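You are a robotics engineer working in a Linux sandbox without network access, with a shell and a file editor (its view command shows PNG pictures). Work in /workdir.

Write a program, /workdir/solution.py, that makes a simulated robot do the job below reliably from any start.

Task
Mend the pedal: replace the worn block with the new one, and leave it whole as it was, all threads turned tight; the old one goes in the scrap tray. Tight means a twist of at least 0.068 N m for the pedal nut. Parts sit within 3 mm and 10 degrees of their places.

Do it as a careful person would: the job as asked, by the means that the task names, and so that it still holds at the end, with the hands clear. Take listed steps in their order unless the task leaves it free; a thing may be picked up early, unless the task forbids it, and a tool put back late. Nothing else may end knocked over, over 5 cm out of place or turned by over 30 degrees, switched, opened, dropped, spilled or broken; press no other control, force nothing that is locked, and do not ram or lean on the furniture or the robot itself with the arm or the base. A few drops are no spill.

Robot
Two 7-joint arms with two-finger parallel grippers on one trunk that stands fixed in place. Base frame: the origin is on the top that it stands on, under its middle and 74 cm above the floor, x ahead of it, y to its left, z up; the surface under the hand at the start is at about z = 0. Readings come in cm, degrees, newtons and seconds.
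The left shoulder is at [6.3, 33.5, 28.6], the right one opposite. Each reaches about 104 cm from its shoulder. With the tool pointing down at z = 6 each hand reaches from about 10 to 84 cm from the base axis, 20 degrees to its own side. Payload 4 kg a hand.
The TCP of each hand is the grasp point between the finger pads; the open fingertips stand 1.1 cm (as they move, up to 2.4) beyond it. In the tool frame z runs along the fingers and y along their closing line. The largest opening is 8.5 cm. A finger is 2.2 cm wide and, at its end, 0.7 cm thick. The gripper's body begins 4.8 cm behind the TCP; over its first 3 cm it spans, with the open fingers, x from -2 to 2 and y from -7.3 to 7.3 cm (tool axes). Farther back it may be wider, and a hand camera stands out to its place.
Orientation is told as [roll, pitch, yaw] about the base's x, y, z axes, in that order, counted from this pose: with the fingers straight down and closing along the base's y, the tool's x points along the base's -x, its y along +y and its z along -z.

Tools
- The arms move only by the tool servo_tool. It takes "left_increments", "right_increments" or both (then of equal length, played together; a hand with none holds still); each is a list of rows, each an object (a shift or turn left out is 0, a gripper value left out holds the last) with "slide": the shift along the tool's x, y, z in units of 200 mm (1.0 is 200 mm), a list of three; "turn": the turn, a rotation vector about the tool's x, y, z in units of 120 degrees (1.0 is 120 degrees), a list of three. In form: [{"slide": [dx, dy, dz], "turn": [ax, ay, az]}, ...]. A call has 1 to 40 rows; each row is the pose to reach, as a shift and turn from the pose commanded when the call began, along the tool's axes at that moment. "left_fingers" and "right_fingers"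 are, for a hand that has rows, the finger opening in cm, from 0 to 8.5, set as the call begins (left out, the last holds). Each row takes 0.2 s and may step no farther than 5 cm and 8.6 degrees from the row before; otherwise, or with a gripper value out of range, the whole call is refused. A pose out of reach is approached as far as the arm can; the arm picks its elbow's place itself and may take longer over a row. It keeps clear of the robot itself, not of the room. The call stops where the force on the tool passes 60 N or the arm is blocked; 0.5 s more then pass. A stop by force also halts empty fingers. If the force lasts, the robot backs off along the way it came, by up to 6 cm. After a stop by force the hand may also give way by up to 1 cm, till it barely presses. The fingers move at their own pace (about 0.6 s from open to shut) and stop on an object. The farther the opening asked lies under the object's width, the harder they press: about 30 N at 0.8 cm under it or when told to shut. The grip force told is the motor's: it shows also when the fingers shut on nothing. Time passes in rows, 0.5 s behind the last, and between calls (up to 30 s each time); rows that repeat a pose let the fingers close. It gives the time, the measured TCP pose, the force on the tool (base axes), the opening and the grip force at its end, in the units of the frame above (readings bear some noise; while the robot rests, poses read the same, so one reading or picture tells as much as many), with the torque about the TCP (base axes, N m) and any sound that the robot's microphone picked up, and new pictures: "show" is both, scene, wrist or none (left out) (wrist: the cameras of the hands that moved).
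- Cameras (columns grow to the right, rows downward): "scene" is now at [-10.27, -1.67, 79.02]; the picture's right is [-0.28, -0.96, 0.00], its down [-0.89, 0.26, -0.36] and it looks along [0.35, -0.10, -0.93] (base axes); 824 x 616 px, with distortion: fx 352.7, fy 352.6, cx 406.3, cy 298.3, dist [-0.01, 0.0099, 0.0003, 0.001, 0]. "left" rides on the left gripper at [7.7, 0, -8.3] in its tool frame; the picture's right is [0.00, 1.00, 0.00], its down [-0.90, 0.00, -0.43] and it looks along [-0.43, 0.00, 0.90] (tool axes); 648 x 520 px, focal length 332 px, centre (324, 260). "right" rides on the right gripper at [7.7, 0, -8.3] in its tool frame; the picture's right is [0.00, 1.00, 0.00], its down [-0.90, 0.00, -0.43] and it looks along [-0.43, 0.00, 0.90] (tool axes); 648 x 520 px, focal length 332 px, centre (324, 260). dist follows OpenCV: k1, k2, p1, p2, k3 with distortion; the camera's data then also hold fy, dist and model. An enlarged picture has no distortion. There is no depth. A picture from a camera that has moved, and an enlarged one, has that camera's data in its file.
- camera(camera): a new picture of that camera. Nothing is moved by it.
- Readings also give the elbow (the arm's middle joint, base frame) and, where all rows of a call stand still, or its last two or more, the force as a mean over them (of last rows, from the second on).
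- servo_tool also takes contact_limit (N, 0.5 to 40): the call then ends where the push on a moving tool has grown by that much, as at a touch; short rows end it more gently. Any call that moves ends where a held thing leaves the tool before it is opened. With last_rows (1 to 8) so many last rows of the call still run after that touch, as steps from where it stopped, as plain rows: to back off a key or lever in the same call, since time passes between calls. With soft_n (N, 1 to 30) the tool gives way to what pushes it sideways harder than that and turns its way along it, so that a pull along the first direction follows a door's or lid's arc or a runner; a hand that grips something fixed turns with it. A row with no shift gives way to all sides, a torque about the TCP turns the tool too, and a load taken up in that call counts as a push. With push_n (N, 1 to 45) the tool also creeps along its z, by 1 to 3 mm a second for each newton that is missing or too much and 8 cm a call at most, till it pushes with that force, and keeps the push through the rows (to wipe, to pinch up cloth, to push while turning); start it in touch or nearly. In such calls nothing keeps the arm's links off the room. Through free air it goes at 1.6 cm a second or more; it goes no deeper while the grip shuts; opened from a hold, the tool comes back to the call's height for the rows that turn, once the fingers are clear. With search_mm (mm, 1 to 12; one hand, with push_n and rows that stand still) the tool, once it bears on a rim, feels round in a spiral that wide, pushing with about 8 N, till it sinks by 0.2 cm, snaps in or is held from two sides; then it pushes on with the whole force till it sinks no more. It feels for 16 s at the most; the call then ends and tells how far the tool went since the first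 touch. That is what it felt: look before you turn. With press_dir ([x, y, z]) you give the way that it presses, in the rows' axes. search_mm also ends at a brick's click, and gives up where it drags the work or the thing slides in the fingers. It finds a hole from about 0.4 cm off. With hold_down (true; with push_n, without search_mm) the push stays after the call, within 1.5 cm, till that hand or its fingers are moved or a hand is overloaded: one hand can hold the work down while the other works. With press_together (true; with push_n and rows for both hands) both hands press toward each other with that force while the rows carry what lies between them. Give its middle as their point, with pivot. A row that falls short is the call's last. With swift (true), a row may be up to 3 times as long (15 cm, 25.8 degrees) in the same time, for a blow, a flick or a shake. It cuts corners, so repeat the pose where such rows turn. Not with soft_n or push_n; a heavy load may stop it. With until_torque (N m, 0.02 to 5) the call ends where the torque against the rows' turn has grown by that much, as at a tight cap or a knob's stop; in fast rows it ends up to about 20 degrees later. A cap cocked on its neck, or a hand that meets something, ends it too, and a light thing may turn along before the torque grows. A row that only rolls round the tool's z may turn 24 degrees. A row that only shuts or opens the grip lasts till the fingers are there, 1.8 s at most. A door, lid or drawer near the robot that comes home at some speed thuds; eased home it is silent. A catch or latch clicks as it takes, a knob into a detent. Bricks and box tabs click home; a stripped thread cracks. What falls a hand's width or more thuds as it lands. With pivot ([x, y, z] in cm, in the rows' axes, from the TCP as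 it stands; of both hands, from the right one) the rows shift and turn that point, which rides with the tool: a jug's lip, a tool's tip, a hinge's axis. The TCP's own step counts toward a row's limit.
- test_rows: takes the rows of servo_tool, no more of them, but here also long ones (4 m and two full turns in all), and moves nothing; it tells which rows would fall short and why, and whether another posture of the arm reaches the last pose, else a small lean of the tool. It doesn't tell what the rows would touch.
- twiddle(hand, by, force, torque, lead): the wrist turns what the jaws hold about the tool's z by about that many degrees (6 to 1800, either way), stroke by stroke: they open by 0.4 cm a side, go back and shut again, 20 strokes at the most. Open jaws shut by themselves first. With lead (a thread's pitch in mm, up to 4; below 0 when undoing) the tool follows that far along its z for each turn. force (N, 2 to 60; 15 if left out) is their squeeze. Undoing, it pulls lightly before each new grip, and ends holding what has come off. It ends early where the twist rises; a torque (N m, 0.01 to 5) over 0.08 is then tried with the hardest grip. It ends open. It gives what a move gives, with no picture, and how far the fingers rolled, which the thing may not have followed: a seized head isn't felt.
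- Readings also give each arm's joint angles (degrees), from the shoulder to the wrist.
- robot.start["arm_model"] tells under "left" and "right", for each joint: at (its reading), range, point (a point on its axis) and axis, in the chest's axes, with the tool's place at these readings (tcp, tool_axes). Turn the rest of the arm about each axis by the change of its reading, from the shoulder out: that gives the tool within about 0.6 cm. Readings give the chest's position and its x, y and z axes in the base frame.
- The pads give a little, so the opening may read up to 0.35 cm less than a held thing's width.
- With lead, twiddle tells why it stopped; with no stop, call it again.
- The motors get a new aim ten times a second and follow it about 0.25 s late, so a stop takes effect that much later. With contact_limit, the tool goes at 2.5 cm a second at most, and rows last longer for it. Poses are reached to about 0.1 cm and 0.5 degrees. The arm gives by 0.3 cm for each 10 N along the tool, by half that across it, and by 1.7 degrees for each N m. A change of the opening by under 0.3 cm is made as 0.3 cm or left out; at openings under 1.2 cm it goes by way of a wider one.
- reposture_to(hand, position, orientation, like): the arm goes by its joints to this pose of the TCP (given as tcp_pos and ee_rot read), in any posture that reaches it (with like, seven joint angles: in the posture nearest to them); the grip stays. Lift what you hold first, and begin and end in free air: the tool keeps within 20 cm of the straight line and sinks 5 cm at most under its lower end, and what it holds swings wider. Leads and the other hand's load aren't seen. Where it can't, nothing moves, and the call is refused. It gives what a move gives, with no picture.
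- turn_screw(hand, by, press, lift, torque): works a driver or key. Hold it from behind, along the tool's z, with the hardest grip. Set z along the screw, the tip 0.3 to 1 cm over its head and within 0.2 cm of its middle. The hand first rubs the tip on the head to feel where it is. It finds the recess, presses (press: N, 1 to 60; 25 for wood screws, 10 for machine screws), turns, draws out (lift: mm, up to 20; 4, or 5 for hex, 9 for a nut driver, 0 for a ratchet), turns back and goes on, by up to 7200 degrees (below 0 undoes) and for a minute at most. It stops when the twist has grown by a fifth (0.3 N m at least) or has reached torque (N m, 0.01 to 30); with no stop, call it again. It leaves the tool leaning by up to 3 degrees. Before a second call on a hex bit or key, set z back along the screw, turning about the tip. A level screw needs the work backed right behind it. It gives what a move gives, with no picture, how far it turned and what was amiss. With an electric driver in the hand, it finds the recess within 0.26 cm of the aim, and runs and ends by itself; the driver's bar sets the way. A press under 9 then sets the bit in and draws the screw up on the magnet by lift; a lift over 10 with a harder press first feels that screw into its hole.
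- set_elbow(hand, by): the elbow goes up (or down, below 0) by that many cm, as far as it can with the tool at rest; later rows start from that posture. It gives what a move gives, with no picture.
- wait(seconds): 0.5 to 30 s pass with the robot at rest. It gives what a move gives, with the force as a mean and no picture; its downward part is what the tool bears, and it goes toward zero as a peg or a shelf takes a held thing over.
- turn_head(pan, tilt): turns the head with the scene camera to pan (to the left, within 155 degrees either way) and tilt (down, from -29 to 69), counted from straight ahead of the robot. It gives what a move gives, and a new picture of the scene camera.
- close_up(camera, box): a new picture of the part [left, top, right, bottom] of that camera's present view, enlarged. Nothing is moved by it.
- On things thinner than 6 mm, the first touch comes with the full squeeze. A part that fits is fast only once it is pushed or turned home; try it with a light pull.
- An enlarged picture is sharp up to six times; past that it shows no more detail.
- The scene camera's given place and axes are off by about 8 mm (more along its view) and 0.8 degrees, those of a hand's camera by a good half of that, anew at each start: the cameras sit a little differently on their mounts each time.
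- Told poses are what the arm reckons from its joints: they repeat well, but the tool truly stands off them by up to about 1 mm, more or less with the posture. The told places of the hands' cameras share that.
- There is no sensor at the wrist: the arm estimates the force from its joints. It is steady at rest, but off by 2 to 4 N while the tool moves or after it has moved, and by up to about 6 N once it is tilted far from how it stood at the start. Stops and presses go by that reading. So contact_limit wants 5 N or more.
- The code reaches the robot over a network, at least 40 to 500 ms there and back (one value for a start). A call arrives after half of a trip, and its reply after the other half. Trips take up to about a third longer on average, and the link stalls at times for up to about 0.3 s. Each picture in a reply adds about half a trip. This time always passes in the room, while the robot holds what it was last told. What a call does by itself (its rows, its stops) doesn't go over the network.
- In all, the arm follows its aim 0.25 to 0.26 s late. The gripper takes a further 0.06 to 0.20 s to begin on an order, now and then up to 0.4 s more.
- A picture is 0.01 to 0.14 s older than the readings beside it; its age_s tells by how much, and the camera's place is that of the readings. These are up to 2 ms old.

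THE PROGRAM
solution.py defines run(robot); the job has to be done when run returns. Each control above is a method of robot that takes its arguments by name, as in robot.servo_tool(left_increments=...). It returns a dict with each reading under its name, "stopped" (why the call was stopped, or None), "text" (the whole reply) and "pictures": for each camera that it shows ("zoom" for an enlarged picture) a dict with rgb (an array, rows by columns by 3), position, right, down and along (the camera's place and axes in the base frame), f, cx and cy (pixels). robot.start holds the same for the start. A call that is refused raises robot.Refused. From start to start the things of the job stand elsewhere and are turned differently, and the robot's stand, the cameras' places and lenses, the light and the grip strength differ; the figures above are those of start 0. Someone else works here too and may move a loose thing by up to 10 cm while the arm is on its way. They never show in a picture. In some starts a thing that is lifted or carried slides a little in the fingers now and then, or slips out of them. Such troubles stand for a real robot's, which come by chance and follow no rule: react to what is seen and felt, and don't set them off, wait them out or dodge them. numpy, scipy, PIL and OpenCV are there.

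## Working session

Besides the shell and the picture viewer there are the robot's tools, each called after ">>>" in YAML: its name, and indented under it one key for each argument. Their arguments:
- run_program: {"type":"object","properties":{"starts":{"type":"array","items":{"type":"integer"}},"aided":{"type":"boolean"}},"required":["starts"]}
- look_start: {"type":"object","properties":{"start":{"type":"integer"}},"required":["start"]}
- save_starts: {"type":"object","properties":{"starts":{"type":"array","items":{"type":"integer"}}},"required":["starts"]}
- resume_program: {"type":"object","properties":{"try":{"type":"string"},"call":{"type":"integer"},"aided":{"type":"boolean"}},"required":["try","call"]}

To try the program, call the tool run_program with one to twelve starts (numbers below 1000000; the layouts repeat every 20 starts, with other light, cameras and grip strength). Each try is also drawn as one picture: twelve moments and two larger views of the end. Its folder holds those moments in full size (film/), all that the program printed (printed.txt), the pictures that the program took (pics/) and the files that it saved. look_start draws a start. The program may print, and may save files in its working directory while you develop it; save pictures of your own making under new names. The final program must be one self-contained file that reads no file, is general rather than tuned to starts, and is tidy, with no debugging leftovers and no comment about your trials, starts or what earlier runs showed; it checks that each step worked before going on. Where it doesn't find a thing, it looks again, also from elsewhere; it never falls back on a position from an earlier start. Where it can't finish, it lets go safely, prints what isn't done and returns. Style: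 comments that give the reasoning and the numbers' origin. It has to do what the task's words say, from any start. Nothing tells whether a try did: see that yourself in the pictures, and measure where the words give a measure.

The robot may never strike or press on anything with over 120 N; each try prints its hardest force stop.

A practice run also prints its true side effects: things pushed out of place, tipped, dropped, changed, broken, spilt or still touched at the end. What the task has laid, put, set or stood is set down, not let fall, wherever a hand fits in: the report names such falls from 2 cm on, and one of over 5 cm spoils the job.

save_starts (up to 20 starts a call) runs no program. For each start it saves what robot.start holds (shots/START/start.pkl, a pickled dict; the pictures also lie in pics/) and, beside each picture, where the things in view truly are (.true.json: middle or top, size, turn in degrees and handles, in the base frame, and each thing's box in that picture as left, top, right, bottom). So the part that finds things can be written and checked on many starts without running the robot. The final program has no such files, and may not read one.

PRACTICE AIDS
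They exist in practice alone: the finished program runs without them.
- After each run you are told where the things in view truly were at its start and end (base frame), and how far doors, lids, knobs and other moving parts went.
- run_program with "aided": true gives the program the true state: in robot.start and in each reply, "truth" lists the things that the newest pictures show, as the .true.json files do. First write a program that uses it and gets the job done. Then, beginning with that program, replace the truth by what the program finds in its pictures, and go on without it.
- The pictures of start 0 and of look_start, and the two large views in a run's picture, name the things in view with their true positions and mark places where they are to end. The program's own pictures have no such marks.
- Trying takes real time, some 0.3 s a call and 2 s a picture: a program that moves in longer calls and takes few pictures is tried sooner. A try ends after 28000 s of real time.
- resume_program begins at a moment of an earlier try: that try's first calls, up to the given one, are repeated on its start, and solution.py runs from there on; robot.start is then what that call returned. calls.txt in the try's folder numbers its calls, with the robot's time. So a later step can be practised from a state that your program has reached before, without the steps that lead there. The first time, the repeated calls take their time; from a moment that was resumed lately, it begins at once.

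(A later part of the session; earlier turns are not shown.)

```bash
cd /workdir && sed -n 1,380p src/d_job.py
```

```text
# ---------------------------------------------------------------------------------------- the job

KINDS = {'cap': CAP, 'first nut': NUT, 'second nut': NUT, 'end plate': PLATE,
         'worn block': WORN, 'new block': BLOCK, 'tray': TRAY}
SMALL = CAP, NUT        # the jaws can take these any way round
GOOD_FIT = 0.55         # true fits have most of their rim on edges, false ones under half
NUT_OPENING = 1.7       # clears the nut's corners (1.15), while the fingers clear the axle
STROKE = 180            # a multiple of 60, so that the next grip meets flats again
LEAD = PITCH * STROKE / 360
TILTS = -30, 59         # with the fingertips on the ground, the housing still clears it by 1.5 cm


def outline_of(points):
    """Points every 0.5 cm round a body's footprint."""
    ring = cv2.convexHull(points[:, :2].astype(np.float32))[:, 0]
    ring = cv2.approxPolyDP(ring, 0.05, True)[:, 0]
    return np.vstack([np.linspace(a, b, int(np.linalg.norm(b - a) / 0.5) + 1, endpoint=False)
                      for a, b in zip(ring, np.roll(ring, -1, 0))])


def walls(points):
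    """Points on upright walls round a body, as high as its top."""
    return np.array([(x, y, z) for x, y in outline_of(points) for z in np.arange(points[:, 2].max(), -1, -0.8)])


def turned(T, angles, axis=(0, 0, 1)):
    return [nudged(T, np.concatenate([np.zeros(3), angle * np.array(axis)])) for angle in angles]


def all_yaws(kind, place, tipped):
    if tipped % 180:
        return [resting(kind, place, yaw, tipped) for yaw in range(0, 360, 10)]
    return [resting(kind, place, yaw, tipped) for yaw in range(0, kind.period, 10)]


def tipping(kind, T):
    """Which of its ways to lie a part is nearest to."""
    angle = np.degrees(np.arccos(np.clip(T[2, 2], -1, 1)))
    return min((0, *kind.falls), key=lambda way: abs(way - angle))


def opening_for(kind):
    return kind.width + 1.6


def squared_yaw(kind, T, yaw):
    """The nearest yaw at which the jaws meet a part's sides squarely."""
    return nearest(heading(T[:3, 0]), yaw, kind.period) if on_end(T) or kind is PLATE else nearest(heading(T[:3, 2]), yaw, 180)


def grasp(kind, T, yaw, tilt=0, shift=0):
    """The state that grips a part at T near this yaw, and the part's pose once the jaws square it.
    The part comes to lie `shift` off the middle of the pads."""
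    if kind not in SMALL or abs(squared_yaw(kind, T, yaw) - yaw) < 15:
        yaw = squared_yaw(kind, T, yaw)
    tipped = np.degrees(np.arctan2(-turn('z', yaw)[:, 0] @ T[:3, 2], T[2, 2]))
    if abs(abs(tipped) - tipping(kind, T)) < 8:
        tipped = tipping(kind, T) * (np.sign(tipped) if kind in SMALL else 1)   # a block's two ends are alike
    ground = ground_under(kind, T)
    T = resting(kind, ground, yaw, tipped)
    state = np.array([0, 0, 0, yaw, tilt], float)
    state[:3] = put(T, (0, 0, kind.grip + 0.3)) - put(tool_pose(state), (shift, 0, tip(kind.width)))
    tips = put(tool_pose(state), box((-1.1, 1.1), [0], [tip(kind.width)]))
    state[2] += ground[2] + kind.grip * on_end(T) - tips[:, 2].min()
    return state, T


def upright_tilt(in_hand):
    """The hand's tilt at which a part with this pose in its frame stands upright."""
    return nearest(np.degrees(np.arctan2(in_hand[0, 2], -in_hand[2, 2])), 45, 360)


def putting(kind, in_hand):
    """The hand's tilt for putting a part down as nearly upright as can be, and how it then lies.
    Cap and nut tip over only beyond 45 degrees, so from 35 they right themselves."""
    upright = upright_tilt(in_hand)
    if kind in SMALL and abs(upright) < 20:
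        return 0, 0
    for way in (0, 90, -90):
        slack = 35 if kind in SMALL and way == 0 else 10
        if TILTS[0] - slack < upright - way < TILTS[1] + slack and (way or kind is not WORN or upright < 40):
            return np.clip(upright - way, *TILTS), abs(way)
    return 0, 180


class Job:

    def __init__(self, robot):
        self.robot = robot
        self.hand = Hand(robot, 'right')
        self.lens = View(robot.start['pictures']['right'])  # for aiming enlarged pictures
        self.lens_on_tool = np.linalg.inv(self.hand.pose) @ self.lens.told
        self.mount, self.cast = np.zeros(6), np.zeros(2)    # the camera's errors of pose and colour
        self.pedal = self.board = self.leaflet = None       # their poses
        self.seats = {}                                     # name -> y and height of its foot on the pedal
        self.seated = set()                                 # the names of the parts that are on it
        self.lying = {}                                     # name -> pose, of the loose things
        self.held, self.in_hand = None, None                # a name, and its pose in the tool's frame
        self.square = False                                 # whether it is held well enough to be fitted
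        self.marks = np.zeros((0, 2))                       # where else the wood is not bare
        self.used = []                                      # name, place and yaw of each putting down
        self.to_do = ([(self.strip, name) for name in ('cap', 'first nut', 'second nut', 'end plate')]
                      + [(self.scrap, 'worn block')]
                      + [(self.refit, name) for name in ('new block', 'end plate', 'first nut', 'second nut', 'cap')])
        DEV.job = self  #dev

    # ------------------------------------------------------------------------------------ looking

    def look(self, points=None, hide=()):
        """A picture from the hand, enlarged to show these points; the fingers are masked."""
        hand = self.hand
        if points is None:
            picture = DEV.got(self.robot.camera(camera='right'))['pictures']['right']  #dev
            picture = self.robot.camera(camera='right')['pictures']['right']  #final
        else:
            self.lens.told = hand.pose @ self.lens_on_tool
            self.lens.remount(self.mount)
            size = np.array(self.lens.rgb.shape[1::-1])
            pixels = np.clip(self.lens.project(points), 0, size)
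            low, high = pixels.min(0) - 10, pixels.max(0) + 10
            half = size / 2 / np.clip((size / (high - low)).min(), 1, 6)
            middle = np.clip((low + high) / 2, half, size - half)
            corners = [int(round(v)) for v in (*(middle - half), *(middle + half))]
            picture = DEV.got(self.robot.close_up(camera='right', box=corners))['pictures']['zoom']  #dev
            picture = self.robot.close_up(camera='right', box=corners)['pictures']['zoom']  #final
        view = View(picture, self.mount, self.cast)
        fingers = [put(hand.pose, box(*ranges)) for ranges in finger_boxes(hand.width)]
        view.hidden = view.cover(fingers + list(hide))
        DEV.keep(picture)  #dev
        return view

    def on_pedal(self, y, z):
        return put(self.pedal, (0, y, z))

    def on_top(self, level):
        return level > self.pedal[2, 3] + PLATE_SEAT - 2

    def grounded(self, places):
        """These places at the height of the table, the board or the tray's floor."""
        places = np.array(places, float)
        places[..., 2] = self.board[2, 3] - BOARD_TOP * ~within(self.board, BOARD_HALF, places)
        if 'tray' in self.lying:
            tray = self.lying['tray']
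            places[..., 2] = np.where(within(tray, TRAY_INSIDE, places), tray[2, 3] + TRAY_FLOOR, places[..., 2])
        return places

    def pedal_bodies(self):
        return [put(self.pedal, BASE_BODY), put(self.pedal, FRAME_BODY)]

    def loose_bodies(self, *but):
        return [put(T, KINDS[name].body) for name, T in self.lying.items() if name not in but]

    def load(self):
        return [put(self.hand.pose @ self.in_hand, KINDS[self.held].body)] if self.held else []

    def look_alikes(self, name, level=0):
        """What may hide a thing at this height or be taken for it.  Red and brass stand out even on the pedal."""
        bodies = self.load() + self.loose_bodies(name, 'tray')
        if KINDS[name] in SMALL:
            return bodies + [NUT_BODY + self.on_pedal(*self.seats[nut]) for nut in self.seated if KINDS[nut] is NUT]
        return bodies + ([] if self.on_top(level) else self.pedal_bodies()[name != 'tray':])

    def find_pedal(self, view):
        """The best fits for a red cap over a blue base that stands on wood, the best first."""
        radius, fits = 1.3 * view.f / (view.camera[2, 3] - PEDAL_TOP), []
        for pixel in blobs(view, 'red', radius, 12):
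            x, y, _ = view.at_height(pixel, BOARD_TOP + PEDAL_TOP - 0.5)
            if 5 < x < 70 and abs(y) < 60:
                poses = turned(pose((x, y, BOARD_TOP)), range(-90, 90, 10))
                start = sweep(view, CAPPED_PEDAL, poses, (1, 1, 0))
                fits.append(fit([view], CAPPED_PEDAL, start, (1, 1, 1, 1, 1, 10)))
        best = max(fits, key=lambda result: result.quality, default=None)
        if best and best.quality > 0.65:
            self.pedal = pose((*best.pose[:2, 3], BOARD_TOP), turn('z', nearest(heading(best.pose[:3, 0]), 0, 180)))
            return True
        return False

    def spot_pedal(self):
        """Finds the pedal to 2 cm with the head."""
        if not self.find_pedal(View(self.robot.start['pictures']['scene'])) and not any(
                self.find_pedal(View(self.robot.turn_head(pan=pan, tilt=tilt)['pictures']['scene']))
                for pan, tilt in ((0, 68), (30, 55), (-30, 55), (0, 40))):
            raise Failed('no pedal is to be seen')

    def park_left_hand(self):
        """Out to the left, and so high that its upper arm leans away from the board."""
        left = Hand(self.robot, 'left')
        goal = np.array([26, max(self.pedal[1, 3] + 48, 46), 50, *left.state[3:]])
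        left.follow([goal])
        print('   left parked', left.place, left.joints, left.reply['left_elbow'])  #dev
        if np.linalg.norm(left.place - goal[:3]) > 3:
            left.read(self.robot.reposture_to(hand='left', position=goal[:3].tolist(), orientation=[0, 0, 0]))
        self.hand.read(left.reply)

    def overview(self, offset=(0, 0), yaw=0):
        """A whole picture from 40 cm over the board, the camera right above the pedal."""
        state = np.array([*(self.pedal[:2, 3] + offset + 6 * turn('z', yaw)[:2, 0]), 33, yaw, 0])
        for _ in range(20):
            if in_reach(state) and np.linalg.norm(state[:2] - LEFT_SHOULDER[:2]) > 20:
                break
            state[:2] += 0.1 * ((30, 0) - state[:2])
        self.travel(state, fingers=None if self.held else 8.5)
        return self.look(hide=self.load())

    def calibrate(self):
        """Finds how the camera really sits on the hand, from four sides of the pedal."""
        view = self.overview()
        if not self.find_pedal(view):
            return False
        around = put(self.pedal, box((-6.5, -5.5, 5.5, 6.5), np.arange(-6, 7), [0]))
        wood = sample(view.log, view.project(around)[None])[0]
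        self.cast = np.median(wood[:, :2] - wood[:, 1:], 0) - View.WOOD
        place, yaw = self.pedal[:3, 3], heading(self.pedal[:3, 0])
        whole = replace(CAPPED_PEDAL, outlines=CAPPED_PEDAL.outlines + [SEATED_PLATE])
        views, edges = [], []
        for side, ahead, z in ((0, 0, 21), (-90, 4, 24), (-180, 0, 21), (-270, 0, 22), (-90, 0, 20)):
            state = np.array([*(place[:2] + ahead * turn('z', yaw + side)[:2, 0]), z, yaw + side, 0])
            if not self.hand.can_follow(self.route(state)):
                continue
            self.travel(state)
            view = self.look(put(self.pedal, PEDAL.body * (1.3, 1.2, 1)))
            T = sweep(view, CAPPED_PEDAL, [self.pedal], (2, 2, 0))
            T = sweep(view, CAPPED_PEDAL, turned(T, (-2, 0, 2)), (0.6, 0.6, 1.2))
            T = fit([view], CAPPED_PEDAL, T, (1, 1, 1, 1, 1, 2)).pose
            result = fit([view], whole, T, (1, 1, 1, 1, 1, 2))
            if result.quality > GOOD_FIT:
                found = view.edges(whole, result.pose, 3)
                views.append(view)
                edges.append(found[found[:, 6] > 0])
        if len(views) < 3:
            return False
        # The pedal stands level at its nominal height; the camera is off by some mm and half a degree.
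        spread = np.array([2, 2, 0, 0, 0, 3, 0.6, 0.6, 0.6, 0.6, 0.6, 0.6])

        def misses(x):
            for each in views:
                each.remount((x * spread)[6:])
            T = nudged(self.pedal, (x * spread)[:6])
            return np.concatenate([each.misses(e, T) for each, e in zip(views, edges)])

        x = solve(misses, 12, 20)
        x += solve(lambda more: misses(x + more), 12, 1)
        print('   cal', np.round(x * spread, 2), 'misses', np.percentile(abs(misses(x)), [50, 85]).round(2), 'cast', self.cast.round(2))  #dev
        if np.percentile(abs(misses(x)), 85) > 3:           # the pedal has been moved meanwhile
            return False
        self.pedal, self.mount = nudged(self.pedal, (x * spread)[:6]), (x * spread)[6:]
        self.tell_worn_block(views)
        return self.touch_pedal() and self.find_board()

    def tell_worn_block(self, views):
        """The worn block has faded to grey-brown; the sound one is black."""
        paler = 0
        for view in views:
            across = put(np.linalg.inv(self.pedal), view.camera[:3, 3])[0]
            if abs(across) > 5:
                for side in (-1, 1):
                    face = box([1.2 * np.sign(across)], side * ROD_Y + np.linspace(-0.9, 0.9, 7),
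                               BLOCK_SEAT + np.linspace(1, 6, 11))
                    paler += side * np.median(sample(view.light, view.project(put(self.pedal, face))[None]))
        print('   paler', paler)  #dev
        if abs(paler) < 0.1:
            raise Failed('the worn block cannot be told from the sound one')
        y = np.sign(paler) * ROD_Y
        self.seats = {'cap': (0, PLATE_TOP), 'first nut': (y, PLATE_TOP), 'second nut': (-y, PLATE_TOP),
                      'end plate': (0, PLATE_SEAT), 'worn block': (y, BLOCK_SEAT), 'new block': (y, BLOCK_SEAT)}
        self.seated = set(self.seats) - {'new block'}

    def touch_top(self, y, height, limit=TOUCH):
        """Feels with shut fingers how much higher than thought a place on the pedal is."""
        hand = self.hand
        state = np.array([*self.on_pedal(y, height + tip(0)), hand.yaw, 0])
        hand.move(state + (0, 0, 1.2, 0, 0), fingers=0)
        hand.feel(state[2] - 1.2, limit=limit)
        error = hand.place[2] - state[2]
        DEV.say('touched top, error %.2f' % error)  #dev
        hand.rise(2.5)
        return error

    def touch_pedal(self):
        """A camera that sits higher looks like a pedal that stands lower; a touch tells which."""
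        error = self.touch_top(0, PEDAL_TOP)
        if abs(error) > 1:
            return False
        self.pedal[2, 3] += error
        self.mount[:3] += self.lens_on_tool[:3, :3].T @ (0, 0, -error)
        return True

    def find_board(self):
        view = self.overview()
        view.hidden = np.maximum(view.hidden, view.cover(self.pedal_bodies()))
        start = sweep(view, BOARD, turned(self.pedal, range(-45, 46, 3)), (12, 12, 0))
        result = fit([view], BOARD, start, (1, 1, 0, 0, 0, 3))
        self.board = result.pose
        # The leaflet stands behind the board; unless it is seen, it is taken to stand right at the edge.
        self.leaflet = self.board @ pose((BOARD_HALF[0], 0, -BOARD_TOP))
        view.hidden = np.maximum(view.hidden, view.cover([put(self.board, BOARD_BODY)]))
        start = sweep(view, LEAFLET, turned(self.leaflet @ pose((7, 0, 0)), range(-21, 22, 3)), (7, 16, 0))
        start = sweep(view, LEAFLET, turned(start, range(-4, 5)), (1.5, 1.5, 0))
        foot = fit([view], LEAFLET, start, (1, 1, 0, 0, 0, 3))
        if foot.quality > 0.3:                  # its upper side is no edge, so 0.6 is the most
            self.leaflet = foot.pose
        return result.quality > GOOD_FIT

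    def see_pedal(self):
        """Looks where the pedal's base is now; tells whether it stood where it was thought to."""
        before = self.pedal[:3, 3].copy()
        for span in (0.6, 3, 12):
            if span > 5:
                view = self.overview()
            else:
                view = self.look(put(self.pedal, BASE_BODY * (1 + span / 4, 1 + span / 5, 1)), self.load())
            start = sweep(view, PEDAL, turned(self.pedal, span * np.arange(-4, 5)), (span, span, 0))
            result = fit([view], PEDAL, start, (1, 1, 0, 0, 0, 5))
            print('      pedal truth', DEV.tr('body'))  #dev
            if result.quality > 0.7 and result.seen > 0.2:
                self.pedal = result.pose
                return span < 5 and np.linalg.norm(self.pedal[:3, 3] - before) < 1
        raise Failed('the pedal is out of sight')

    def see_held(self):
        """Measures where the part sits in the fingers; tells whether it can be fitted like that."""
        kind, tool = KINDS[self.held], self.hand.pose
        if kind in SMALL and not self.square:
            return False
        expected, axes = tool @ self.in_hand, tool[:3, :3]
        view = self.look(put(expected, box((-0.5, 0.5), [0], (-0.5, 0.2))[:, None] + kind.body * 1.15).reshape(-1, 3))
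        spin = 3 if kind is PLATE else 0.5      # the plate's round sides don't square it
        start = sweep(view, kind, [expected], (0.2, 0.1, 0), axes)
        result = fit([view], kind, start, (0.3, 0.1, 0.05, 0.5, 0.3, spin), axes)
        print('      in hand', DEV.rel(tool, expected), '->', DEV.rel(tool, result.pose), 'q %.2f' % result.quality, 'truth', DEV.held_truth())  #dev
        moved = np.linalg.norm(result.pose[:3, 3] - expected[:3, 3]) > 0.25
        if moved or result.quality < 0.7:
            # The jaws leave it three ways to slide: along them, down and round their closing line.
            pads = put(tool, (0, 0, tip(kind.width) - 0.5))
            swings = [pose(pads) @ T @ pose(-pads) @ expected for T in turned(np.eye(4), range(-24, 25, 3), axes[:, 1])]
            slid = fit([view], kind, sweep(view, kind, swings, (1, 0.1, 1), axes), (0.5, 0.1, 0.5, 0.5, 8, spin), axes)
            print('   SLIDSEEN', self.held, DEV.rel(tool, slid.pose), 'q %.2f after %.2f' % (slid.quality, result.quality), DEV.held_truth())  #dev
            if moved or slid.quality > result.quality + 0.1:
                if kind in SMALL:               # only on a long part does the picture tell the three apart
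                    self.square = False
                    return False
                result = slid
        if result.quality > 0.4:
            self.in_hand = np.linalg.inv(tool) @ result.pose
        return result.quality > GOOD_FIT and self.square and self.sits_square()

    def examine(self, name, place, span, likely=0):
        """Looks closely at a place for a thing, which is likely to be tipped by that angle."""
        kind = KINDS[name]
        poses = {way: all_yaws(kind, place, way) for way in (0, *kind.falls)}
        extent = np.vstack([put(T, kind.body) for each in poses.values() for T in each[::3]])
        view = self.look((extent[:, None] + box((-span, span), (-span, span), [0])).reshape(-1, 3),
                         self.look_alikes(name, place[2]))

        def merit(starts, spread, bonus):
            result = fit([view], kind, sweep(view, kind, starts, (span, span, 0)), spread)
            return (result.quality + bonus) * (result.seen > 0.3), result

        fits = [merit(each, (1, 1, 0.05, 3, 3, 10), 0.1 * (way == likely)) for way, each in poses.items()]
        if kind.leans and max(fits, key=itemgetter(0))[0] < 0.85:
            # With so many more poses to choose from, a leaning one has to fit clearly better.
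            leaning = [T for way in kind.leans for T in all_yaws(kind, place, way)[::2]]
            fits.append(merit(leaning, (1, 1, 0.7, 10, 10, 10), -0.15))
        print('      truth', DEV.tr(name.split()[-1]))  #dev
        best, result = max(fits, key=itemgetter(0))
        return result._replace(quality=min(best, result.quality))

    def see(self, name):
        """Looks closely where a thing was; tells whether it is there."""
        if name in self.lying:
            kind, T = KINDS[name], self.lying.pop(name)
            result = self.examine(name, ground_under(kind, T), 1.5, tipping(kind, T))
            if result.quality > GOOD_FIT:
                self.lying[name] = result.pose
        return name in self.lying

    def pick_out(self, view, name):
        """Examines what looks like a thing in a whole picture; tells whether it was found."""
        kind, masked, places = KINDS[name], view.hidden, []
```

```bash
cd /workdir && sed -n 380,720p src/d_job.py
```

```text
        kind, masked, places = KINDS[name], view.hidden, []
        view.hidden = np.maximum(masked, view.cover(self.look_alikes(name)))
        radius = kind.width / 2 * view.f / (view.camera[2, 3] - self.pedal[2, 3])
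        for pixel in blobs(view, kind.colour, radius, 30):
            def lying_at(z):
                return np.append(view.at_height(pixel, z + min(kind.height, 4) / 2)[:2], z)

            places.append(self.grounded(lying_at(self.grounded(lying_at(self.board[2, 3]))[2])))
            # It may also have come to lie on the pedal's base or on its top.
            for level, half in ((BASE_TOP, (4, 5)), (PLATE_TOP, (1.7, 4.6))):
                place = lying_at(self.pedal[2, 3] + level)
                places += [place] * bool(within(self.pedal, half, place))
        view.hidden = masked
        places = [place for place in places if put(np.linalg.inv(self.leaflet), place)[0] < 0
                  and in_reach(np.array([*place[:2], 9, middle_yaw(place), 0]), 12)]
        best = Fit(None, 0, 0)
        for place in places[:12] + [self.on_pedal(0, ROD_TOP)] * (kind is PLATE):
            result = self.examine(name, place, max(1, np.ptp(kind.body, axis=0).max() / 2.5))
            best = max(best, result, key=attrgetter('quality'))
            if best.quality > 0.85:
                break
        if best.quality > GOOD_FIT + 0.1:
            self.lying[name] = best.pose
        return best.quality > GOOD_FIT + 0.1

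    def search(self, name):
        """Looks for a thing from above, and from other places if need be; tells whether it was found."""
        self.lying.pop(name, None)
        return any(self.pick_out(self.overview(offset, yaw), name) for offset, yaw in (
            ((0, 0), 0), ((4, 0), -180), ((0, 14), 0), ((0, -14), 0), ((8, 0), 0), ((-8, 0), -180)))

    def survey(self):
        """Notes where the tray and the new block are, and where else the wood is not bare."""
        view = self.overview()
        for name in ('tray', 'new block'):
            if name in (self.held, *self.seated):
                continue
            if not (self.see(name) or self.pick_out(view, name)):
                if not self.search(name):
                    raise Failed(f'the {name} is not to be found')
                view = self.overview()
        xs, ys = np.arange(-16, 14, 0.25), np.arange(-40, 40, 0.25)
        grid = put(self.board, box(xs, ys, [0])).reshape(len(xs), len(ys), 3)
        pixels = view.project(grid)
        light = sample(view.light, pixels)
        marks = abs(light - cv2.medianBlur(light, 5)) > 0.1                               # print
        marks |= cv2.morphologyEx(light, cv2.MORPH_GRADIENT, np.ones((3, 3))) > 0.3       # edges
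        marks |= sample(view.colours['wood'], pixels) < 0.2
        marks &= sample(view.cover(self.loose_bodies('tray')), pixels) < 0.5
        marks |= sample(np.maximum(view.hidden, view.cover(self.pedal_bodies())), pixels, outside=1) > 0.5
        DEV.bare(view, pixels, marks)  #dev
        self.marks = grid[marks][:, :2]

    # ------------------------------------------------------------------------------------- moving

    def hang(self, state):
        """How far the lowest point of the hand and its load is under the TCP."""
        points = hand_corners(self.hand.width)
        if self.held:
            points = np.vstack([points, put(self.in_hand, KINDS[self.held].body)])
        return state[2] - put(tool_pose(state), points)[:, 2].min()

    def route(self, goal):
        """Up, across 2 cm over the pedal, and down.  Far out the arm cannot reach that high."""
        here = self.hand.state
        count = max(np.linalg.norm(goal[:2] - here[:2]) / 8, abs(goal[4] - here[4]) / 20)
        route = [here]
        for state in np.linspace(here, goal, int(count) + 2):
            lowest = state[2]
            state[2] = max(lowest, self.pedal[2, 3] + PEDAL_TOP + 2 + max(self.hang(state), tip(0)))
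            while state[2] > lowest and wrist_distance(state) > 72.5:
                state[2] -= 0.5
            if np.abs(state - route[-1]).max() > 0.2 and np.abs(state - goal).max() > 0.2:
                route.append(state)
        return route[1:] + [goal]

    def travel(self, goal, fingers=None):
        hand = self.hand
        hand.untangle()
        first, *rest = self.route(goal)
        if rest and fingers is not None and fingers > hand.width + 0.3:     # open only up in the air
            hand.move(first)
            hand.move(*rest, fingers=fingers)
        else:
            hand.move(first, *rest, fingers=fingers)
        hand.raise_elbow()

    def obstacles(self, *but):
        return np.vstack([walls(body) for body in self.pedal_bodies() + self.loose_bodies(*but)]
                         + [put(self.leaflet, LEAFLET_FACE)])

    # ------------------------------------------------------------------- picking up, setting down

    def best_grasp(self, name, tried):
        """The yaw, tilt and shift to take a loose part with.  Room for the hand counts most; then
        a square, upright grip; one that can stand a tipped part up is worth more than both.
        None if there is no room."""
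        kind, T, options = KINDS[name], self.lying[name], []
        ground, tall = ground_under(kind, T), np.ptp(put(T, kind.body)[:, 2])
        points = put(self.pedal, POSTS) if self.on_top(ground[2]) else self.obstacles(name)
        points = points[(points[:, 2] > ground[2] + 0.3) & (np.linalg.norm((points - ground)[:, :2], axis=1) < 25)]
        for yaw, tilt, shift in product(range(-330, 90, 15), (0, -15, 15, -30, 30), (0, -0.35, 0.35, -0.7, 0.7)):
            # A tilted finger stands on one corner, and must not ride over what is thin.
            if abs(np.sin(np.radians(tilt))) * (1.1 + np.sign(tilt) * shift) > 0.3 * tall:
                continue
            state, squared = grasp(kind, T, yaw, tilt, shift)
            if in_reach(state) and abs(state[3] - yaw) <= 15:
                room = clearance(state, (opening_for(kind), kind.width), points)
                put_tilt, way = putting(kind, np.linalg.inv(tool_pose(state)) @ squared)
                merit = (min(room, 1.2) + 0.2 * min(room, 3) - abs(state[3] - middle_yaw(state)) / 500
                         - abs(squared_yaw(kind, T, state[3]) - state[3]) / 30 - abs(tilt) / 30
                         - abs(shift + 0.35 * (put_tilt > 45))      # near the corner that will be the lower one
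                         + 2 * (way < tipping(kind, T))
                         - sum(abs(state[3] - other[0]) < 20 and tilt == other[1] for other in tried))
                if room > 0.1:
                    options.append((merit, state, shift))
        barred = []
        for _, state, shift in sorted(options, key=itemgetter(0), reverse=True):
            if not any(np.allclose(state[3:], other) for other in barred):
                if self.hand.can_follow(self.route(state + (0, 0, self.over(kind, T, state), 0, 0)) + [state]):
                    print('   grasp', name, np.round(state, 1), shift, 'merit %.1f' % _)  #dev
                    return *state[3:], shift
                barred.append(state[3:])
        return None

    def over(self, kind, T, state):
        """The rise from a grasp that brings the fingertips 1.5 cm over the part."""
        return put(T, kind.body)[:, 2].max() + 1.5 + self.hang(state) - state[2]

    def sits_square(self):
        """Whether the held part stands upright in the fingers, with enough of it between them."""
        kind = KINDS[self.held]
        across, _, along = put(self.in_hand, (0, 0, kind.grip)) - (0, 0, tip(kind.width))
        lean, leeway = (3, 0.3) if kind in SMALL else (17, 1.2)
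        return abs(upright_tilt(self.in_hand)) < lean and max(abs(across), abs(along)) < leeway

    def hold(self, name, T):
        """Notes that the part at T is now in the fingers, whose jaws have centred it."""
        self.held, self.in_hand, self.hand.holding = name, np.linalg.inv(self.hand.pose) @ T, True
        self.in_hand[1, 3] = 0
        # A nut that is held by its corners reads wider.
        self.square = self.sits_square() and -0.35 < self.hand.width - KINDS[name].width < 0.1 * KINDS[name].width
        self.lying.pop(name, None)
        self.seated.discard(name)

    def hold_nothing(self):
        self.held, self.hand.holding = None, False

    def close_on(self, name, T):
        """Shuts the fingers on a part at T; tells whether they hold it."""
        self.hand.grip(0)
        DEV.say('closed on ' + name)  #dev
        if 0.45 < self.hand.width / KINDS[name].width < 1.35:
            self.hold(name, T)
        return bool(self.held)

    def release(self):
        kind = KINDS[self.held]
        self.hold_nothing()
        self.hand.grip(NUT_OPENING if kind is NUT else kind.width + 1)

    def try_grasp(self, name, way):
        """Goes for a loose part with this yaw, tilt and shift; tells whether it is in the hand and lifted."""
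        kind, hand = KINDS[name], self.hand
        state, T = grasp(kind, self.lying[name], *way)
        # Someone may move it meanwhile, so look on arriving and again just over it.
        for farther in (7, 0):
            goal = state + (0, 0, self.over(kind, T, state), 0, 0)
            while farther > 0 and wrist_distance(goal + (0, 0, farther, 0, 0)) > 72.5:
                farther -= 1
            goal[2] += farther
            if hand.width > 8 or np.abs(hand.state - goal)[[0, 1, 3, 4]].max() > 3:
                self.travel(goal, fingers=opening_for(kind))
            else:
                hand.move(goal, fingers=opening_for(kind))
            if not self.see(name):
                return False
            state, T = grasp(kind, self.lying[name], *way)
            if abs(state[3] - way[0]) > 20:
                return False
        hand.move(state + (0, 0, self.over(kind, T, state) - 0.8, 0, 0))
        ground = ground_under(kind, T)[2]
        if self.on_top(ground):
            lowest = self.on_pedal(0, PLATE_TOP + 0.15)[2] + self.hang(state) if kind in SMALL else 0
            hand.feel(max(state[2], lowest), pace=0.25, over=state)
        elif kind.grip > 1 and on_end(T):
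            hand.feel(state[2], pace=0.5, over=state)
        else:
            # What lies low is taken with the fingertips on the ground, which also tells its true height.
            touching = ground + self.hang(state)
            if not hand.feel(touching + 0.9, pace=0.5, over=state):
                hand.feel(touching - 1, over=state)
            error = hand.place[2] - touching
            DEV.say('touched ground, error %.2f' % error)  #dev
            T[2, 3] += error * (abs(error) < 0.35)
        if hand.place[2] - self.hang(hand.state) < put(T, kind.body)[:, 2].max() - 0.15 and self.close_on(name, T):
            # Only what comes up freely is loose.
            if not hand.feel(hand.place[2] + 2.5, pace=0.4):
                return True
            self.hold_nothing()
        hand.grip(opening_for(kind))
        hand.rise(3, pace=1)
        return False

    def pick_up(self, name):
        """Takes a part from wherever it is: from where it lies, else from its seat."""
        if self.held == name:
            return
        if self.held:
            self.put_aside()
        tried = []
        for _ in range(6):
            if name in self.seated or not (name in self.lying or self.search(name)):
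                if self.take_off(name):
                    return
                self.seated.discard(name)
            elif way := self.best_grasp(name, tried):
                tried.append(way)
                if self.try_grasp(name, way):
                    return
            else:
                self.make_room(name)
        raise Failed(f'the {name} could not be picked up')

    def make_room(self, name):
        """Puts away the nearest other part that may be in the hand's way."""
        gaps = {other: np.linalg.norm((T - self.lying[name])[:2, 3]) for other, T in self.lying.items()
                if other not in (name, 'tray', 'worn block')}
        other = min(gaps, key=gaps.get, default=None)
        way = other and gaps[other] < 12 and self.best_grasp(other, [])
        if not way:
            raise Failed(f'there is no room to grasp the {name}')
        if self.try_grasp(other, way):
            self.put_aside()

    def state_for(self, place, yaw, tilt):
        """The state in which the held part stands on a place, or the fingers do if they reach lower."""
        state = np.array([0, 0, 0, yaw, tilt], float)
        state[:3] = place - ground_under(KINDS[self.held], tool_pose(state) @ self.in_hand)
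        state[2] = max(state[2], place[2] + self.hang(state))
        return state

    def putting_state(self, place, yaw):
        return self.state_for(place, yaw, putting(KINDS[self.held], self.in_hand)[0])

    def held_at(self, place, yaw):
        """The state for putting the held part on a place, and its body there."""
        state = self.putting_state(place, yaw)
        return state, put(tool_pose(state) @ self.in_hand, KINDS[self.held].body)

    def best_spot(self, name, options):
        """The cheapest of these (cost, place, state) where the hand has ample room, else just enough."""
        points, options = self.obstacles(), sorted(options, key=lambda option: option[0])
        room = cache(lambda k: clearance(options[k][2], [opening_for(KINDS[name])], points))
        barred = []
        for need, margin in ((2, 3), (1, 3), (0.5, 0)):
            for k, (_, place, state) in enumerate(options):
                if (in_reach(state, -margin) and room(k) > need
                        and not any(np.abs(state - other).max() < 2.5 for other in barred)):
                    if self.hand.can_follow(self.route(state)):
                        print('   spot for', name, np.round(state, 1), 'need', need)  #dev
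                        return place, state[3]
                    barred.append(state)
        raise Failed(f'there is no place to put the {name}')

    def bare_spot(self, name, part_at, marks):
        """Near the pedal, well away from the tall new block, with bare wood under part and fingers."""
        kind, opening = KINDS[name], opening_for(KINDS[name])
        tree = cKDTree(np.vstack([marks] + [outline_of(body) for body in self.loose_bodies()]))
        places = self.grounded(put(self.board, box(np.arange(-10, 10), np.arange(-36, 37), [0])))
        places = places[(tree.query(places[:, :2])[0] > kind.width / 2 + 0.4) & (places[:, 2] < self.board[2, 3] + 0.1)
                        & (np.linalg.norm(places[:, :2] - LEFT_SHOULDER[:2], axis=1) > 16)]
        cost = np.linalg.norm(places - self.pedal[:3, 3], axis=1)
        for other, T in self.lying.items():
            if other != 'tray' and 'new block' in (name, other):
                cost += 2 * np.maximum(12 - np.linalg.norm(places - T[:3, 3], axis=1), 0)
        options = []
        for yaw in range(-300, 90, 30):
            state, part = part_at(np.zeros(3), yaw)
            fingers = put(tool_pose(state), box((-1.1, 1.1), (-opening / 2 - 1, opening / 2 + 1), [tip(opening)]))
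            bare = tree.query(places[:, None, :2] + np.vstack([outline_of(part), outline_of(fingers)]))[0].min(1)
            # A part comes back when its grip was poor, and that may have been the spot's fault.
            again = sum(6 * (np.linalg.norm(places - place, axis=1) < 5) + 4 * (abs(nearest(yaw, was, 180) - was) < 20)
                        for other, place, was in self.used if other == name)
            costs = cost + again + 10 * np.maximum(1.2 - bare, 0)
            options += [(costs[k] + abs(yaw - middle_yaw(places[k])) / 50,
                         places[k], state + (*places[k], 0, 0)) for k in np.flatnonzero(bare > 0.4)]
        return self.best_spot(name, options)

    def spot_aside(self):
        """A place for the held part; as long as the plate is on the pedal, room is kept for it."""
        def plate_at(place, yaw):
            state, T = grasp(PLATE, resting(PLATE, place, yaw), yaw)
            return state, put(T, PLATE_BODY)

        if 'end plate' in self.seated and 'worn block' in self.seated:
            with suppress(Failed):
                kept = resting(PLATE, *self.bare_spot('end plate', plate_at, self.marks))
                kept = put(kept, box(np.arange(-5, 5.1, 0.5), np.arange(-3.5, 3.6, 0.5), [0]))
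                return self.bare_spot(self.held, self.held_at, np.vstack([self.marks, kept[:, :2]]))
        return self.bare_spot(self.held, self.held_at, self.marks)

    def spot_in_tray(self):
        """As near to the tray's middle as the arm can reach."""
        tray, options = self.lying['tray'], []
        for yaw in nearest(heading(tray[:3, 0]), 0, 90) + np.arange(-270, 91, 90):
            state, part = self.held_at(np.zeros(3), yaw)
            for place in put(tray, box(np.arange(-3.5, 4, 0.5), np.arange(-3, 3.5, 0.5), [TRAY_FLOOR])):
                if within(tray, np.subtract(TRAY_INSIDE, 0.7), part + place).all():
                    options.append((np.linalg.norm(place - tray[:3, 3]) + abs(yaw - middle_yaw(place)) / 100,
                                    place, state + (*place, 0, 0)))
        return self.best_spot(self.held, options)

    def set_down(self, place, yaw):
        """Puts the held part down by feel and looks how it lies; tells whether the way was free."""
        name, hand = self.held, self.hand
        self.travel(self.putting_state(place, yaw) + (0, 0, 3.5, 0, 0))
        doubt = 0.8 if self.see_held() else 2           # how far it may hang lower than thought
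        state = self.putting_state(place, yaw)
        hand.move(state + (0, 0, 2.8, 0, 0))
        if hand.feel(state[2] + doubt, pace=0.5, over=state) or not hand.feel(state[2] - doubt - 0.4, over=state):
            hand.rise(2)
            return False
        DEV.say('set down ' + name)  #dev
        kind, T = KINDS[name], hand.pose @ self.in_hand
        self.release()
        self.lying[name] = resting(kind, place, yaw, tipping(kind, T))
        self.used.append((name, place, yaw))
        hand.rise(self.over(kind, T, hand.state) + 1, pace=1)
        self.see(name)
        return True

    def put_aside(self):
        for _ in range(3):
            if self.set_down(*self.spot_aside()):
                return
            self.survey()
        raise Failed(f'the {self.held} could not be put down')

    # ------------------------------------------------------------------------------- on the pedal
```

```bash
cd /workdir && sed -n 720,1010p src/d_job.py; cat drop.py; cat rep.sh; cat build.py
```

```text
    def work_yaw(self):
        """The jaws close across the pedal, where there is room for the fingers."""
        return nearest(heading(self.pedal[:3, 0]) - 90, middle_yaw(self.pedal[:3, 3]), 180)

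    def hover(self, y, opening=None, yaw=None):
        """Brings the hand and its load over a place on the pedal, and looks where that is now."""
        for _ in range(4):
            state = np.array([*self.on_pedal(y, PEDAL_TOP + 1.5), self.work_yaw() if yaw is None else yaw, 0])
            state[2] += max(self.hang(state), tip(0))
            self.travel(state, opening)
            if self.see_pedal():
                return
        raise Failed('the pedal does not stay put')

    def take_off(self, name):
        """Takes a part off its seat; tells whether there was one."""
        kind, hand, (y, foot) = KINDS[name], self.hand, self.seats[name]
        if kind is NUT:
            return self.unscrew(name)
        for _ in range(2):
            self.hover(y, kind.width + 1.2)
            T = resting(kind, self.on_pedal(y, foot), self.work_yaw())
            state = grasp(kind, T, self.work_yaw())[0]
            hand.move(np.array([*state[:2], hand.place[2] - 0.6, *state[3:]]))
            if not hand.feel(state[2], pace=0.5, limit=8, over=state) and self.close_on(name, T):
                hand.rise(ROD_TOP - foot + 1.5, pace=0.6 if kind.height > 5 else 0.25)
                DEV.say('lifted ' + name, name.split()[-1], 'body')  #dev
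                return True
            hand.grip(kind.width + 1.2)
        return False

    def on_nut(self, y, foot, yaw):
        """The state for gripping the nut at y whose foot is that high: tips just over its foot."""
        return np.array([*self.on_pedal(y, foot + 0.08 + tip(1)), yaw, 0])

    def roll_back(self, state):
        """Lets go of a nut, rolls back, and mends the hand's place if it has crept."""
        hand = self.hand
        rise = state[2] - hand.place[2]
        hand.roll(state[3] - hand.yaw, rise if abs(rise) > 0.1 else 0, NUT_OPENING)
        if np.linalg.norm(hand.place - state[:3]) > 0.12 or abs(hand.yaw - state[3]) > 3:
            DEV.say('   back, off %s' % np.round(hand.state - state, 2))  #dev
            hand.move(state + (0, 0, 0.4, 0, 0))
            hand.move(state)

    def nut_is_free(self):
        """A lift of 0.2 cm pulls with 7 N at a nut that holds; the pedal would tip at 10 N."""
        hand = self.hand
        z, force = hand.place[2], hand.force[2]
        hand.play([((0, 0, -0.2), (0, 0, 0))] * 3)
        print('      pull dz %.2f dF %.1f' % (hand.place[2] - z, hand.force[2] - force))  #dev
        if hand.place[2] - z > 0.1 and not hand.feel(hand.place[2] + 0.6):
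            return True
        hand.play([((0, 0, 0.2), (0, 0, 0))])
        return False

    def unscrew(self, name):
        """Tells whether there was a nut; if so, it ends in the hand."""
        hand, y = self.hand, self.seats[name][0]
        self.hover(y, NUT_OPENING)
        # Any yaw will do: the jaws slide round till they meet the flats.
        state = self.on_nut(y, PLATE_TOP, nearest(heading(self.pedal[:3, 0]), middle_yaw(hand.place) - STROKE / 2, 60))
        hand.move(np.array([*state[:2], hand.place[2], *state[3:]]))
        hand.move(state + (0, 0, 1.8, 0, 0))
        if hand.feel(state[2], pace=0.4, limit=8, over=state):
            return False
        for stroke in range(1, 21):
            hand.roll(STROKE, LEAD, fingers=0)
            if not 0.85 < hand.width < 1.25:
                hand.grip(NUT_OPENING)
                return False
            # The rod stands 0.7 over the plate: the first four turns cannot free a nut that was home.
            if stroke * LEAD > 0.4 or name not in self.seated:
                on_rod = resting(NUT, self.on_pedal(y, min(PLATE_TOP + stroke * LEAD, ROD_TOP)), hand.yaw)
                in_hand = np.linalg.inv(hand.pose) @ on_rod
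                if self.nut_is_free():
                    DEV.say('   undone in %d' % stroke, 'nut')  #dev
                    self.hold(name, hand.pose @ in_hand)
                    hand.rise(1.5, pace=0.5)
                    return True
            state[2] += LEAD * (stroke * LEAD < 0.65)
            self.roll_back(state)
        raise Failed(f'the {name} does not come off')

    def offer(self, yaw=None, shift=(0, 0)):
        """Holds the part just over its rod or axle, and gives the height at which the two would
        meet; or None, if the part has slid in the fingers."""
        hand, y = self.hand, self.seats[self.held][0]
        self.hover(y, yaw=yaw)
        if not self.see_held():
            return None
        if yaw is None:
            yaw = self.work_yaw() - np.degrees(np.arctan2(-self.in_hand[1, 0], -self.in_hand[0, 0]))
        aim = self.state_for(self.on_pedal(y, ROD_TOP) + (*shift, 0), yaw, upright_tilt(self.in_hand))
        aim[2] = self.on_pedal(y, ROD_TOP)[2] + self.in_hand[2, 3]
        hand.move(aim + (0, 0, 1.0, 0, 0))
        hand.move(aim + (0, 0, 0.4, 0, 0))
        return aim[2]

    def slide_on(self):
        """Puts the held part on its seat and lets go; tells whether it went home."""
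        hand, name, kind = self.hand, self.held, KINDS[self.held]
        top = self.offer()
        if top is None:
            return False
        # The long block may slide in the fingers on its way down, but nothing can stop it half way.
        home, leeway = top - ROD_TOP + self.seats[name][1], 0.7 if kind is BLOCK else 0.3
        hand.heard = ''
        hand.feel(home - 0.5)
        DEV.say('lowered %s: over home %.2f' % (name, hand.place[2] - home), name.split()[-1], 'body')  #dev
        for _ in range(2):
            if hand.place[2] - home > leeway:
                # The holes have little play, and rubber doesn't slide down a chamfer by itself.
                # Once the part is on the rod, feeling round would only drag the pedal.
                search = {'search_mm': 4} if top - hand.place[2] < 1 else {}
                down = [float(v) for v in -hand.pose[2, :3]]
                hand.play([((0, 0, 0), (0, 0, 0))] * 2, push_n=6 if search else 10, press_dir=down, **search)
                DEV.say('searched %s: over home %.2f' % (name, hand.place[2] - home), name.split()[-1], 'body')  #dev
                hand.feel(home - 0.5)
        DEV.say('seated %s: over home %.2f' % (name, hand.place[2] - home), name.split()[-1], 'body')  #dev
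        if abs(hand.place[2] - home) > leeway:
            hand.rise(top + 1.5 - hand.place[2], pace=0.4)
            return False
        self.release()
        self.seated.add(name)
        hand.rise(3, pace=1)
        if kind is CAP:
            # It snaps in at 12 to 14 N.  Held by its sides it would slide in the fingers first.
            self.touch_top(0, PEDAL_TOP, limit=18)
            return 'snap' in hand.heard
        return True

    def start_thread(self):
        """Turns the held nut on its rod under a light push; tells whether it has caught."""
        hand, first = self.hand, 270
        for shift in ((0, 0), (0.15, 0), (-0.15, 0), (0, 0.15), (0, -0.15)):
            top = self.offer(middle_yaw(self.pedal[:3, 3]) + first / 2, shift)
            if top is None:
                break
            hand.feel(top - 0.6)
            DEV.say('   offered nut, sunk %.2f' % (top - hand.place[2]), 'nut')  #dev
            hand.roll(-first, push_n=4, pivot=[float(v) for v in self.in_hand[:3, 3]])
            DEV.say('   started, sunk %.2f' % (top - hand.place[2]), 'nut')  #dev
            if not self.nut_is_free():
                return True
        return False

    def screw_on(self):
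        """Screws the held nut down tight; tells whether it is.

        Once the nut stops, its flats prise the jaws apart.  At a squeeze of 20 N or more, on a
        lever of 0.58 cm (a flat's length), that takes at least 0.11 N m; 0.068 are asked for."""
        hand, name, y = self.hand, self.held, self.seats[self.held][0]
        if not self.start_thread():
            return False
        self.hold_nothing()
        self.seated.add(name)
        for stroke in range(1, 21):
            self.roll_back(self.on_nut(y, PLATE_TOP + 0.05, nearest(hand.yaw, middle_yaw(hand.place) + STROKE / 2, 60)))
            # It takes 6.5 turns in all.  Near the end, short steps keep the jaws from jumping a corner.
            steps = 1 if stroke < 9 else 9
            for step in range(steps):
                hand.roll(-STROKE / steps, -LEAD / steps, fingers=None if step else 0.5)
                if not 0.85 < hand.width < 1.09:
                    break
            DEV.say('   tighten %d/%d twist %.2f grip %.0f' % (stroke, step, hand.twist, hand.reply['right_gripper_force']), 'nut', 'body')  #dev
            if not 0.85 < hand.width < 1.09:
                break
        tight = hand.width >= 1.09
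        hand.grip(NUT_OPENING)
        hand.rise(2.5, pace=1)
        # A nut that has jammed on a crossed thread stands higher.
        if tight and abs(self.touch_top(y, PLATE_TOP + NUT.height)) < 0.2:
            return True
        self.seated.discard(name)
        self.unscrew(name)
        return False

    # ----------------------------------------------------------------------------------- in order

    def back_off(self):
        """Lifts the hand clear of whatever it was doing."""
        hand = self.hand
        if not self.held and hand.width < 4:
            hand.grip(hand.width + 0.8)
        hand.feel(max(hand.place[2] + 1, self.pedal[2, 3] + PEDAL_TOP + 2 + self.hang(hand.state)), pace=0.5, limit=10)

    def persist(self, step, name):
        """Repeats a step till it tells that it has worked; a part that slips away is looked for."""
        failures = 0
        for _ in range(12):
            try:
                if failures:
                    self.back_off()
                if step(name):
                    return
            except Dropped:
                DEV.say('DROPPED ' + name)  #dev
                self.hold_nothing()
                self.hand.rest()
            except (Failed, self.robot.Refused):
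                DEV.trouble()  #dev
                failures += 1
                if failures == 3:
                    raise
        raise Failed(f'the {name} cannot be got to its place')

    def in_tray(self, name):
        return within(self.lying['tray'], TRAY_INSIDE, put(self.lying[name], KINDS[name].body)).all()

    def strip(self, name):
        self.survey()
        self.pick_up(name)
        self.put_aside()
        return True

    def scrap(self, name):
        self.survey()
        if name not in (self.held, *self.seated) and (self.see(name) or self.search(name)) and self.in_tray(name):
            return True
        self.pick_up(name)
        place, yaw = self.spot_in_tray()
        self.travel(self.putting_state(place + (0, 0, 10), yaw))
        return self.see('tray') and self.set_down(*self.spot_in_tray()) and name in self.lying and self.in_tray(name)

    def refit(self, name):
        self.pick_up(name)
        if self.see_held() and (self.screw_on() if KINDS[name] is NUT else self.slide_on()):
            return True
        # Whatever was amiss, a fresh grip from the board is the cure.
        if self.held:
            self.put_aside()
        return False

    def inspect(self):
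        """A last look at the pedal: the cap and both nuts have to sit where they sat at first."""
        self.hover(0, 8.5)
        view = self.look(put(self.pedal, FRAME_BODY[FRAME_BODY[:, 2] > PLATE_TOP] * (1.3, 1.2, 1)))
        for name in ('first nut', 'second nut', 'cap'):
            kind, seat = KINDS[name], self.on_pedal(*self.seats[name])
            result = fit([view], kind, sweep(view, kind, all_yaws(kind, seat, 0), (0.2, 0.2, 0)), (0.2, 0.2, 0.05, 1, 1, 10))
            if result.quality < GOOD_FIT or np.linalg.norm(result.pose[:3, 3] - seat) > 0.3:
                raise Failed(f'the {name} is not seen on its seat')

    def do(self):
        self.spot_pedal()
        self.park_left_hand()
        if not any(self.calibrate() for _ in range(3)):
            raise Failed('the pedal could not be measured')
        while self.to_do:
            step, name = self.to_do[0]
            self.persist(step, name)
            del self.to_do[0]
        self.inspect()
        self.persist(self.scrap, 'worn block')      # it has to be there still
        self.overview()

    def give_up(self):
        """Sets down what is held, if need be just where the hand is, and lifts the hand clear."""
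        hand = self.hand
        with suppress(Failed, self.robot.Refused):
            self.back_off()
            if self.held:
                self.put_aside()
        with suppress(Failed, self.robot.Refused):
            if self.held:
                hand.feel(self.hang(hand.state) - 0.5, pace=0.3)
                self.release()
        self.hold_nothing()
        self.back_off()


def run(robot):
    job = Job(robot)
    try:
        job.do()
        print('The pedal is mended.')
    except (Failed, robot.Refused) as failure:
        DEV.trouble()  #dev
        print(f'Stopped: {failure}.')
        print('Not done: ' + ', '.join([f'{step.__name__} the {name}' for step, name in job.to_do] + ['the last check.']))
        if job.pedal is not None:
            with suppress(robot.Refused):
                job.give_up()
    DEV.end()  #dev
def run(robot):
    job = Job(robot); hand = job.hand
    job.spot_pedal(); job.park_left_hand(); job.calibrate()
    rng = np.random.default_rng(int(abs(robot.start['right_tcp_pos'][0]) * 100) + SEED)
    def regain(name):
        if not job.held: job.pick_up(name)
        if job.see_held(): return True
        job.put_aside(); return False
    try:
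        for name in STRIP: job.persist(job.strip, name)
        job.survey()
        for trial, name in enumerate(TRIALS):
            job.persist(regain, name)
            DEV.say('REGAINED %s %s' % (name, DEV.held_truth()))
            # somewhere between the pedal and the place where it would be put
            place, yaw = job.spot_in_tray() if name == 'worn block' else job.spot_aside()
            seat = job.on_pedal(job.seats[name][0], PEDAL_TOP + 1.5)
            share = rng.choice([0, 0.15, 0.4, 0.7, 1.0])
            state = np.array([*(seat[:2] + share * (place - seat)[:2] + rng.normal(0, 0.7, 2)), seat[2], job.work_yaw() + share * (yaw - job.work_yaw()), 0])
            state[2] += job.hang(state) - (rng.uniform(0, 10) if share == 1 else 0)
            job.travel(state)
            way = (place - seat) * (1, 1, 0); way *= rng.choice([0, 3, 3]) / np.linalg.norm(way) * (share < 1)
            job.hold_nothing()
            hand.play(hand.rows_for([state + (*(way * k), 0, 0) for k in (0.5, 1, 2, 2)]), KINDS[name].width + 0.5)
            hand.rest(); hand.rest()
            DEV.got(robot.camera(camera='scene'))
            print('INJECT %d %s share %.2f from %s ->' % (trial, name, share, state.round(1)), DEV.tr(name.split()[-1]), '| pedal', job.pedal[:2, 3].round(1))
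        job.persist(regain, name)
        DEV.say('REGAINED %s %s' % (name, DEV.held_truth()))
        job.put_aside(); job.overview()
        print('The pedal is fine')
    except (Failed, robot.Refused) as failure:
        DEV.trouble(); print('Stopped', failure); DEV.fail()
#!/bin/bash
# notable lines of a run
for d in runs/$1_start*; do echo "== $d: $(grep -c 'fit#' $d/log.txt) fits; $(tail -1 $d/calls.txt)"; grep -E 'SLID|MOVED|DROPPED|STOP|SHORT|unreachable|searched|TROUBLE|Stopped|Not done|mended|Error|thud|untangled|INJECT|REGAINED' $d/log.txt | cut -c1-${2:-170} | head -${3:-25}; done
import sys,glob
final=len(sys.argv)>1 and sys.argv[1]=='final'
src=''.join(open(f).read() for f in sorted(glob.glob('src/*.py')))
out=[]
for l in src.split('\n'):
    if l.endswith('#dev'):
        if not final: out.append(l)
    elif l.endswith('#final'):
        if final: out.append(l[:-6].rstrip())
    else: out.append(l)
s='\n'.join(out)
if not final: s+='\n'+open('devlib.py').read()
if len(sys.argv)>2: s+='\n'+open(sys.argv[2]).read()
compile(s,'solution.py','exec')
open('solution.py','w').write(s)
print('built',len(out),'lines')
```

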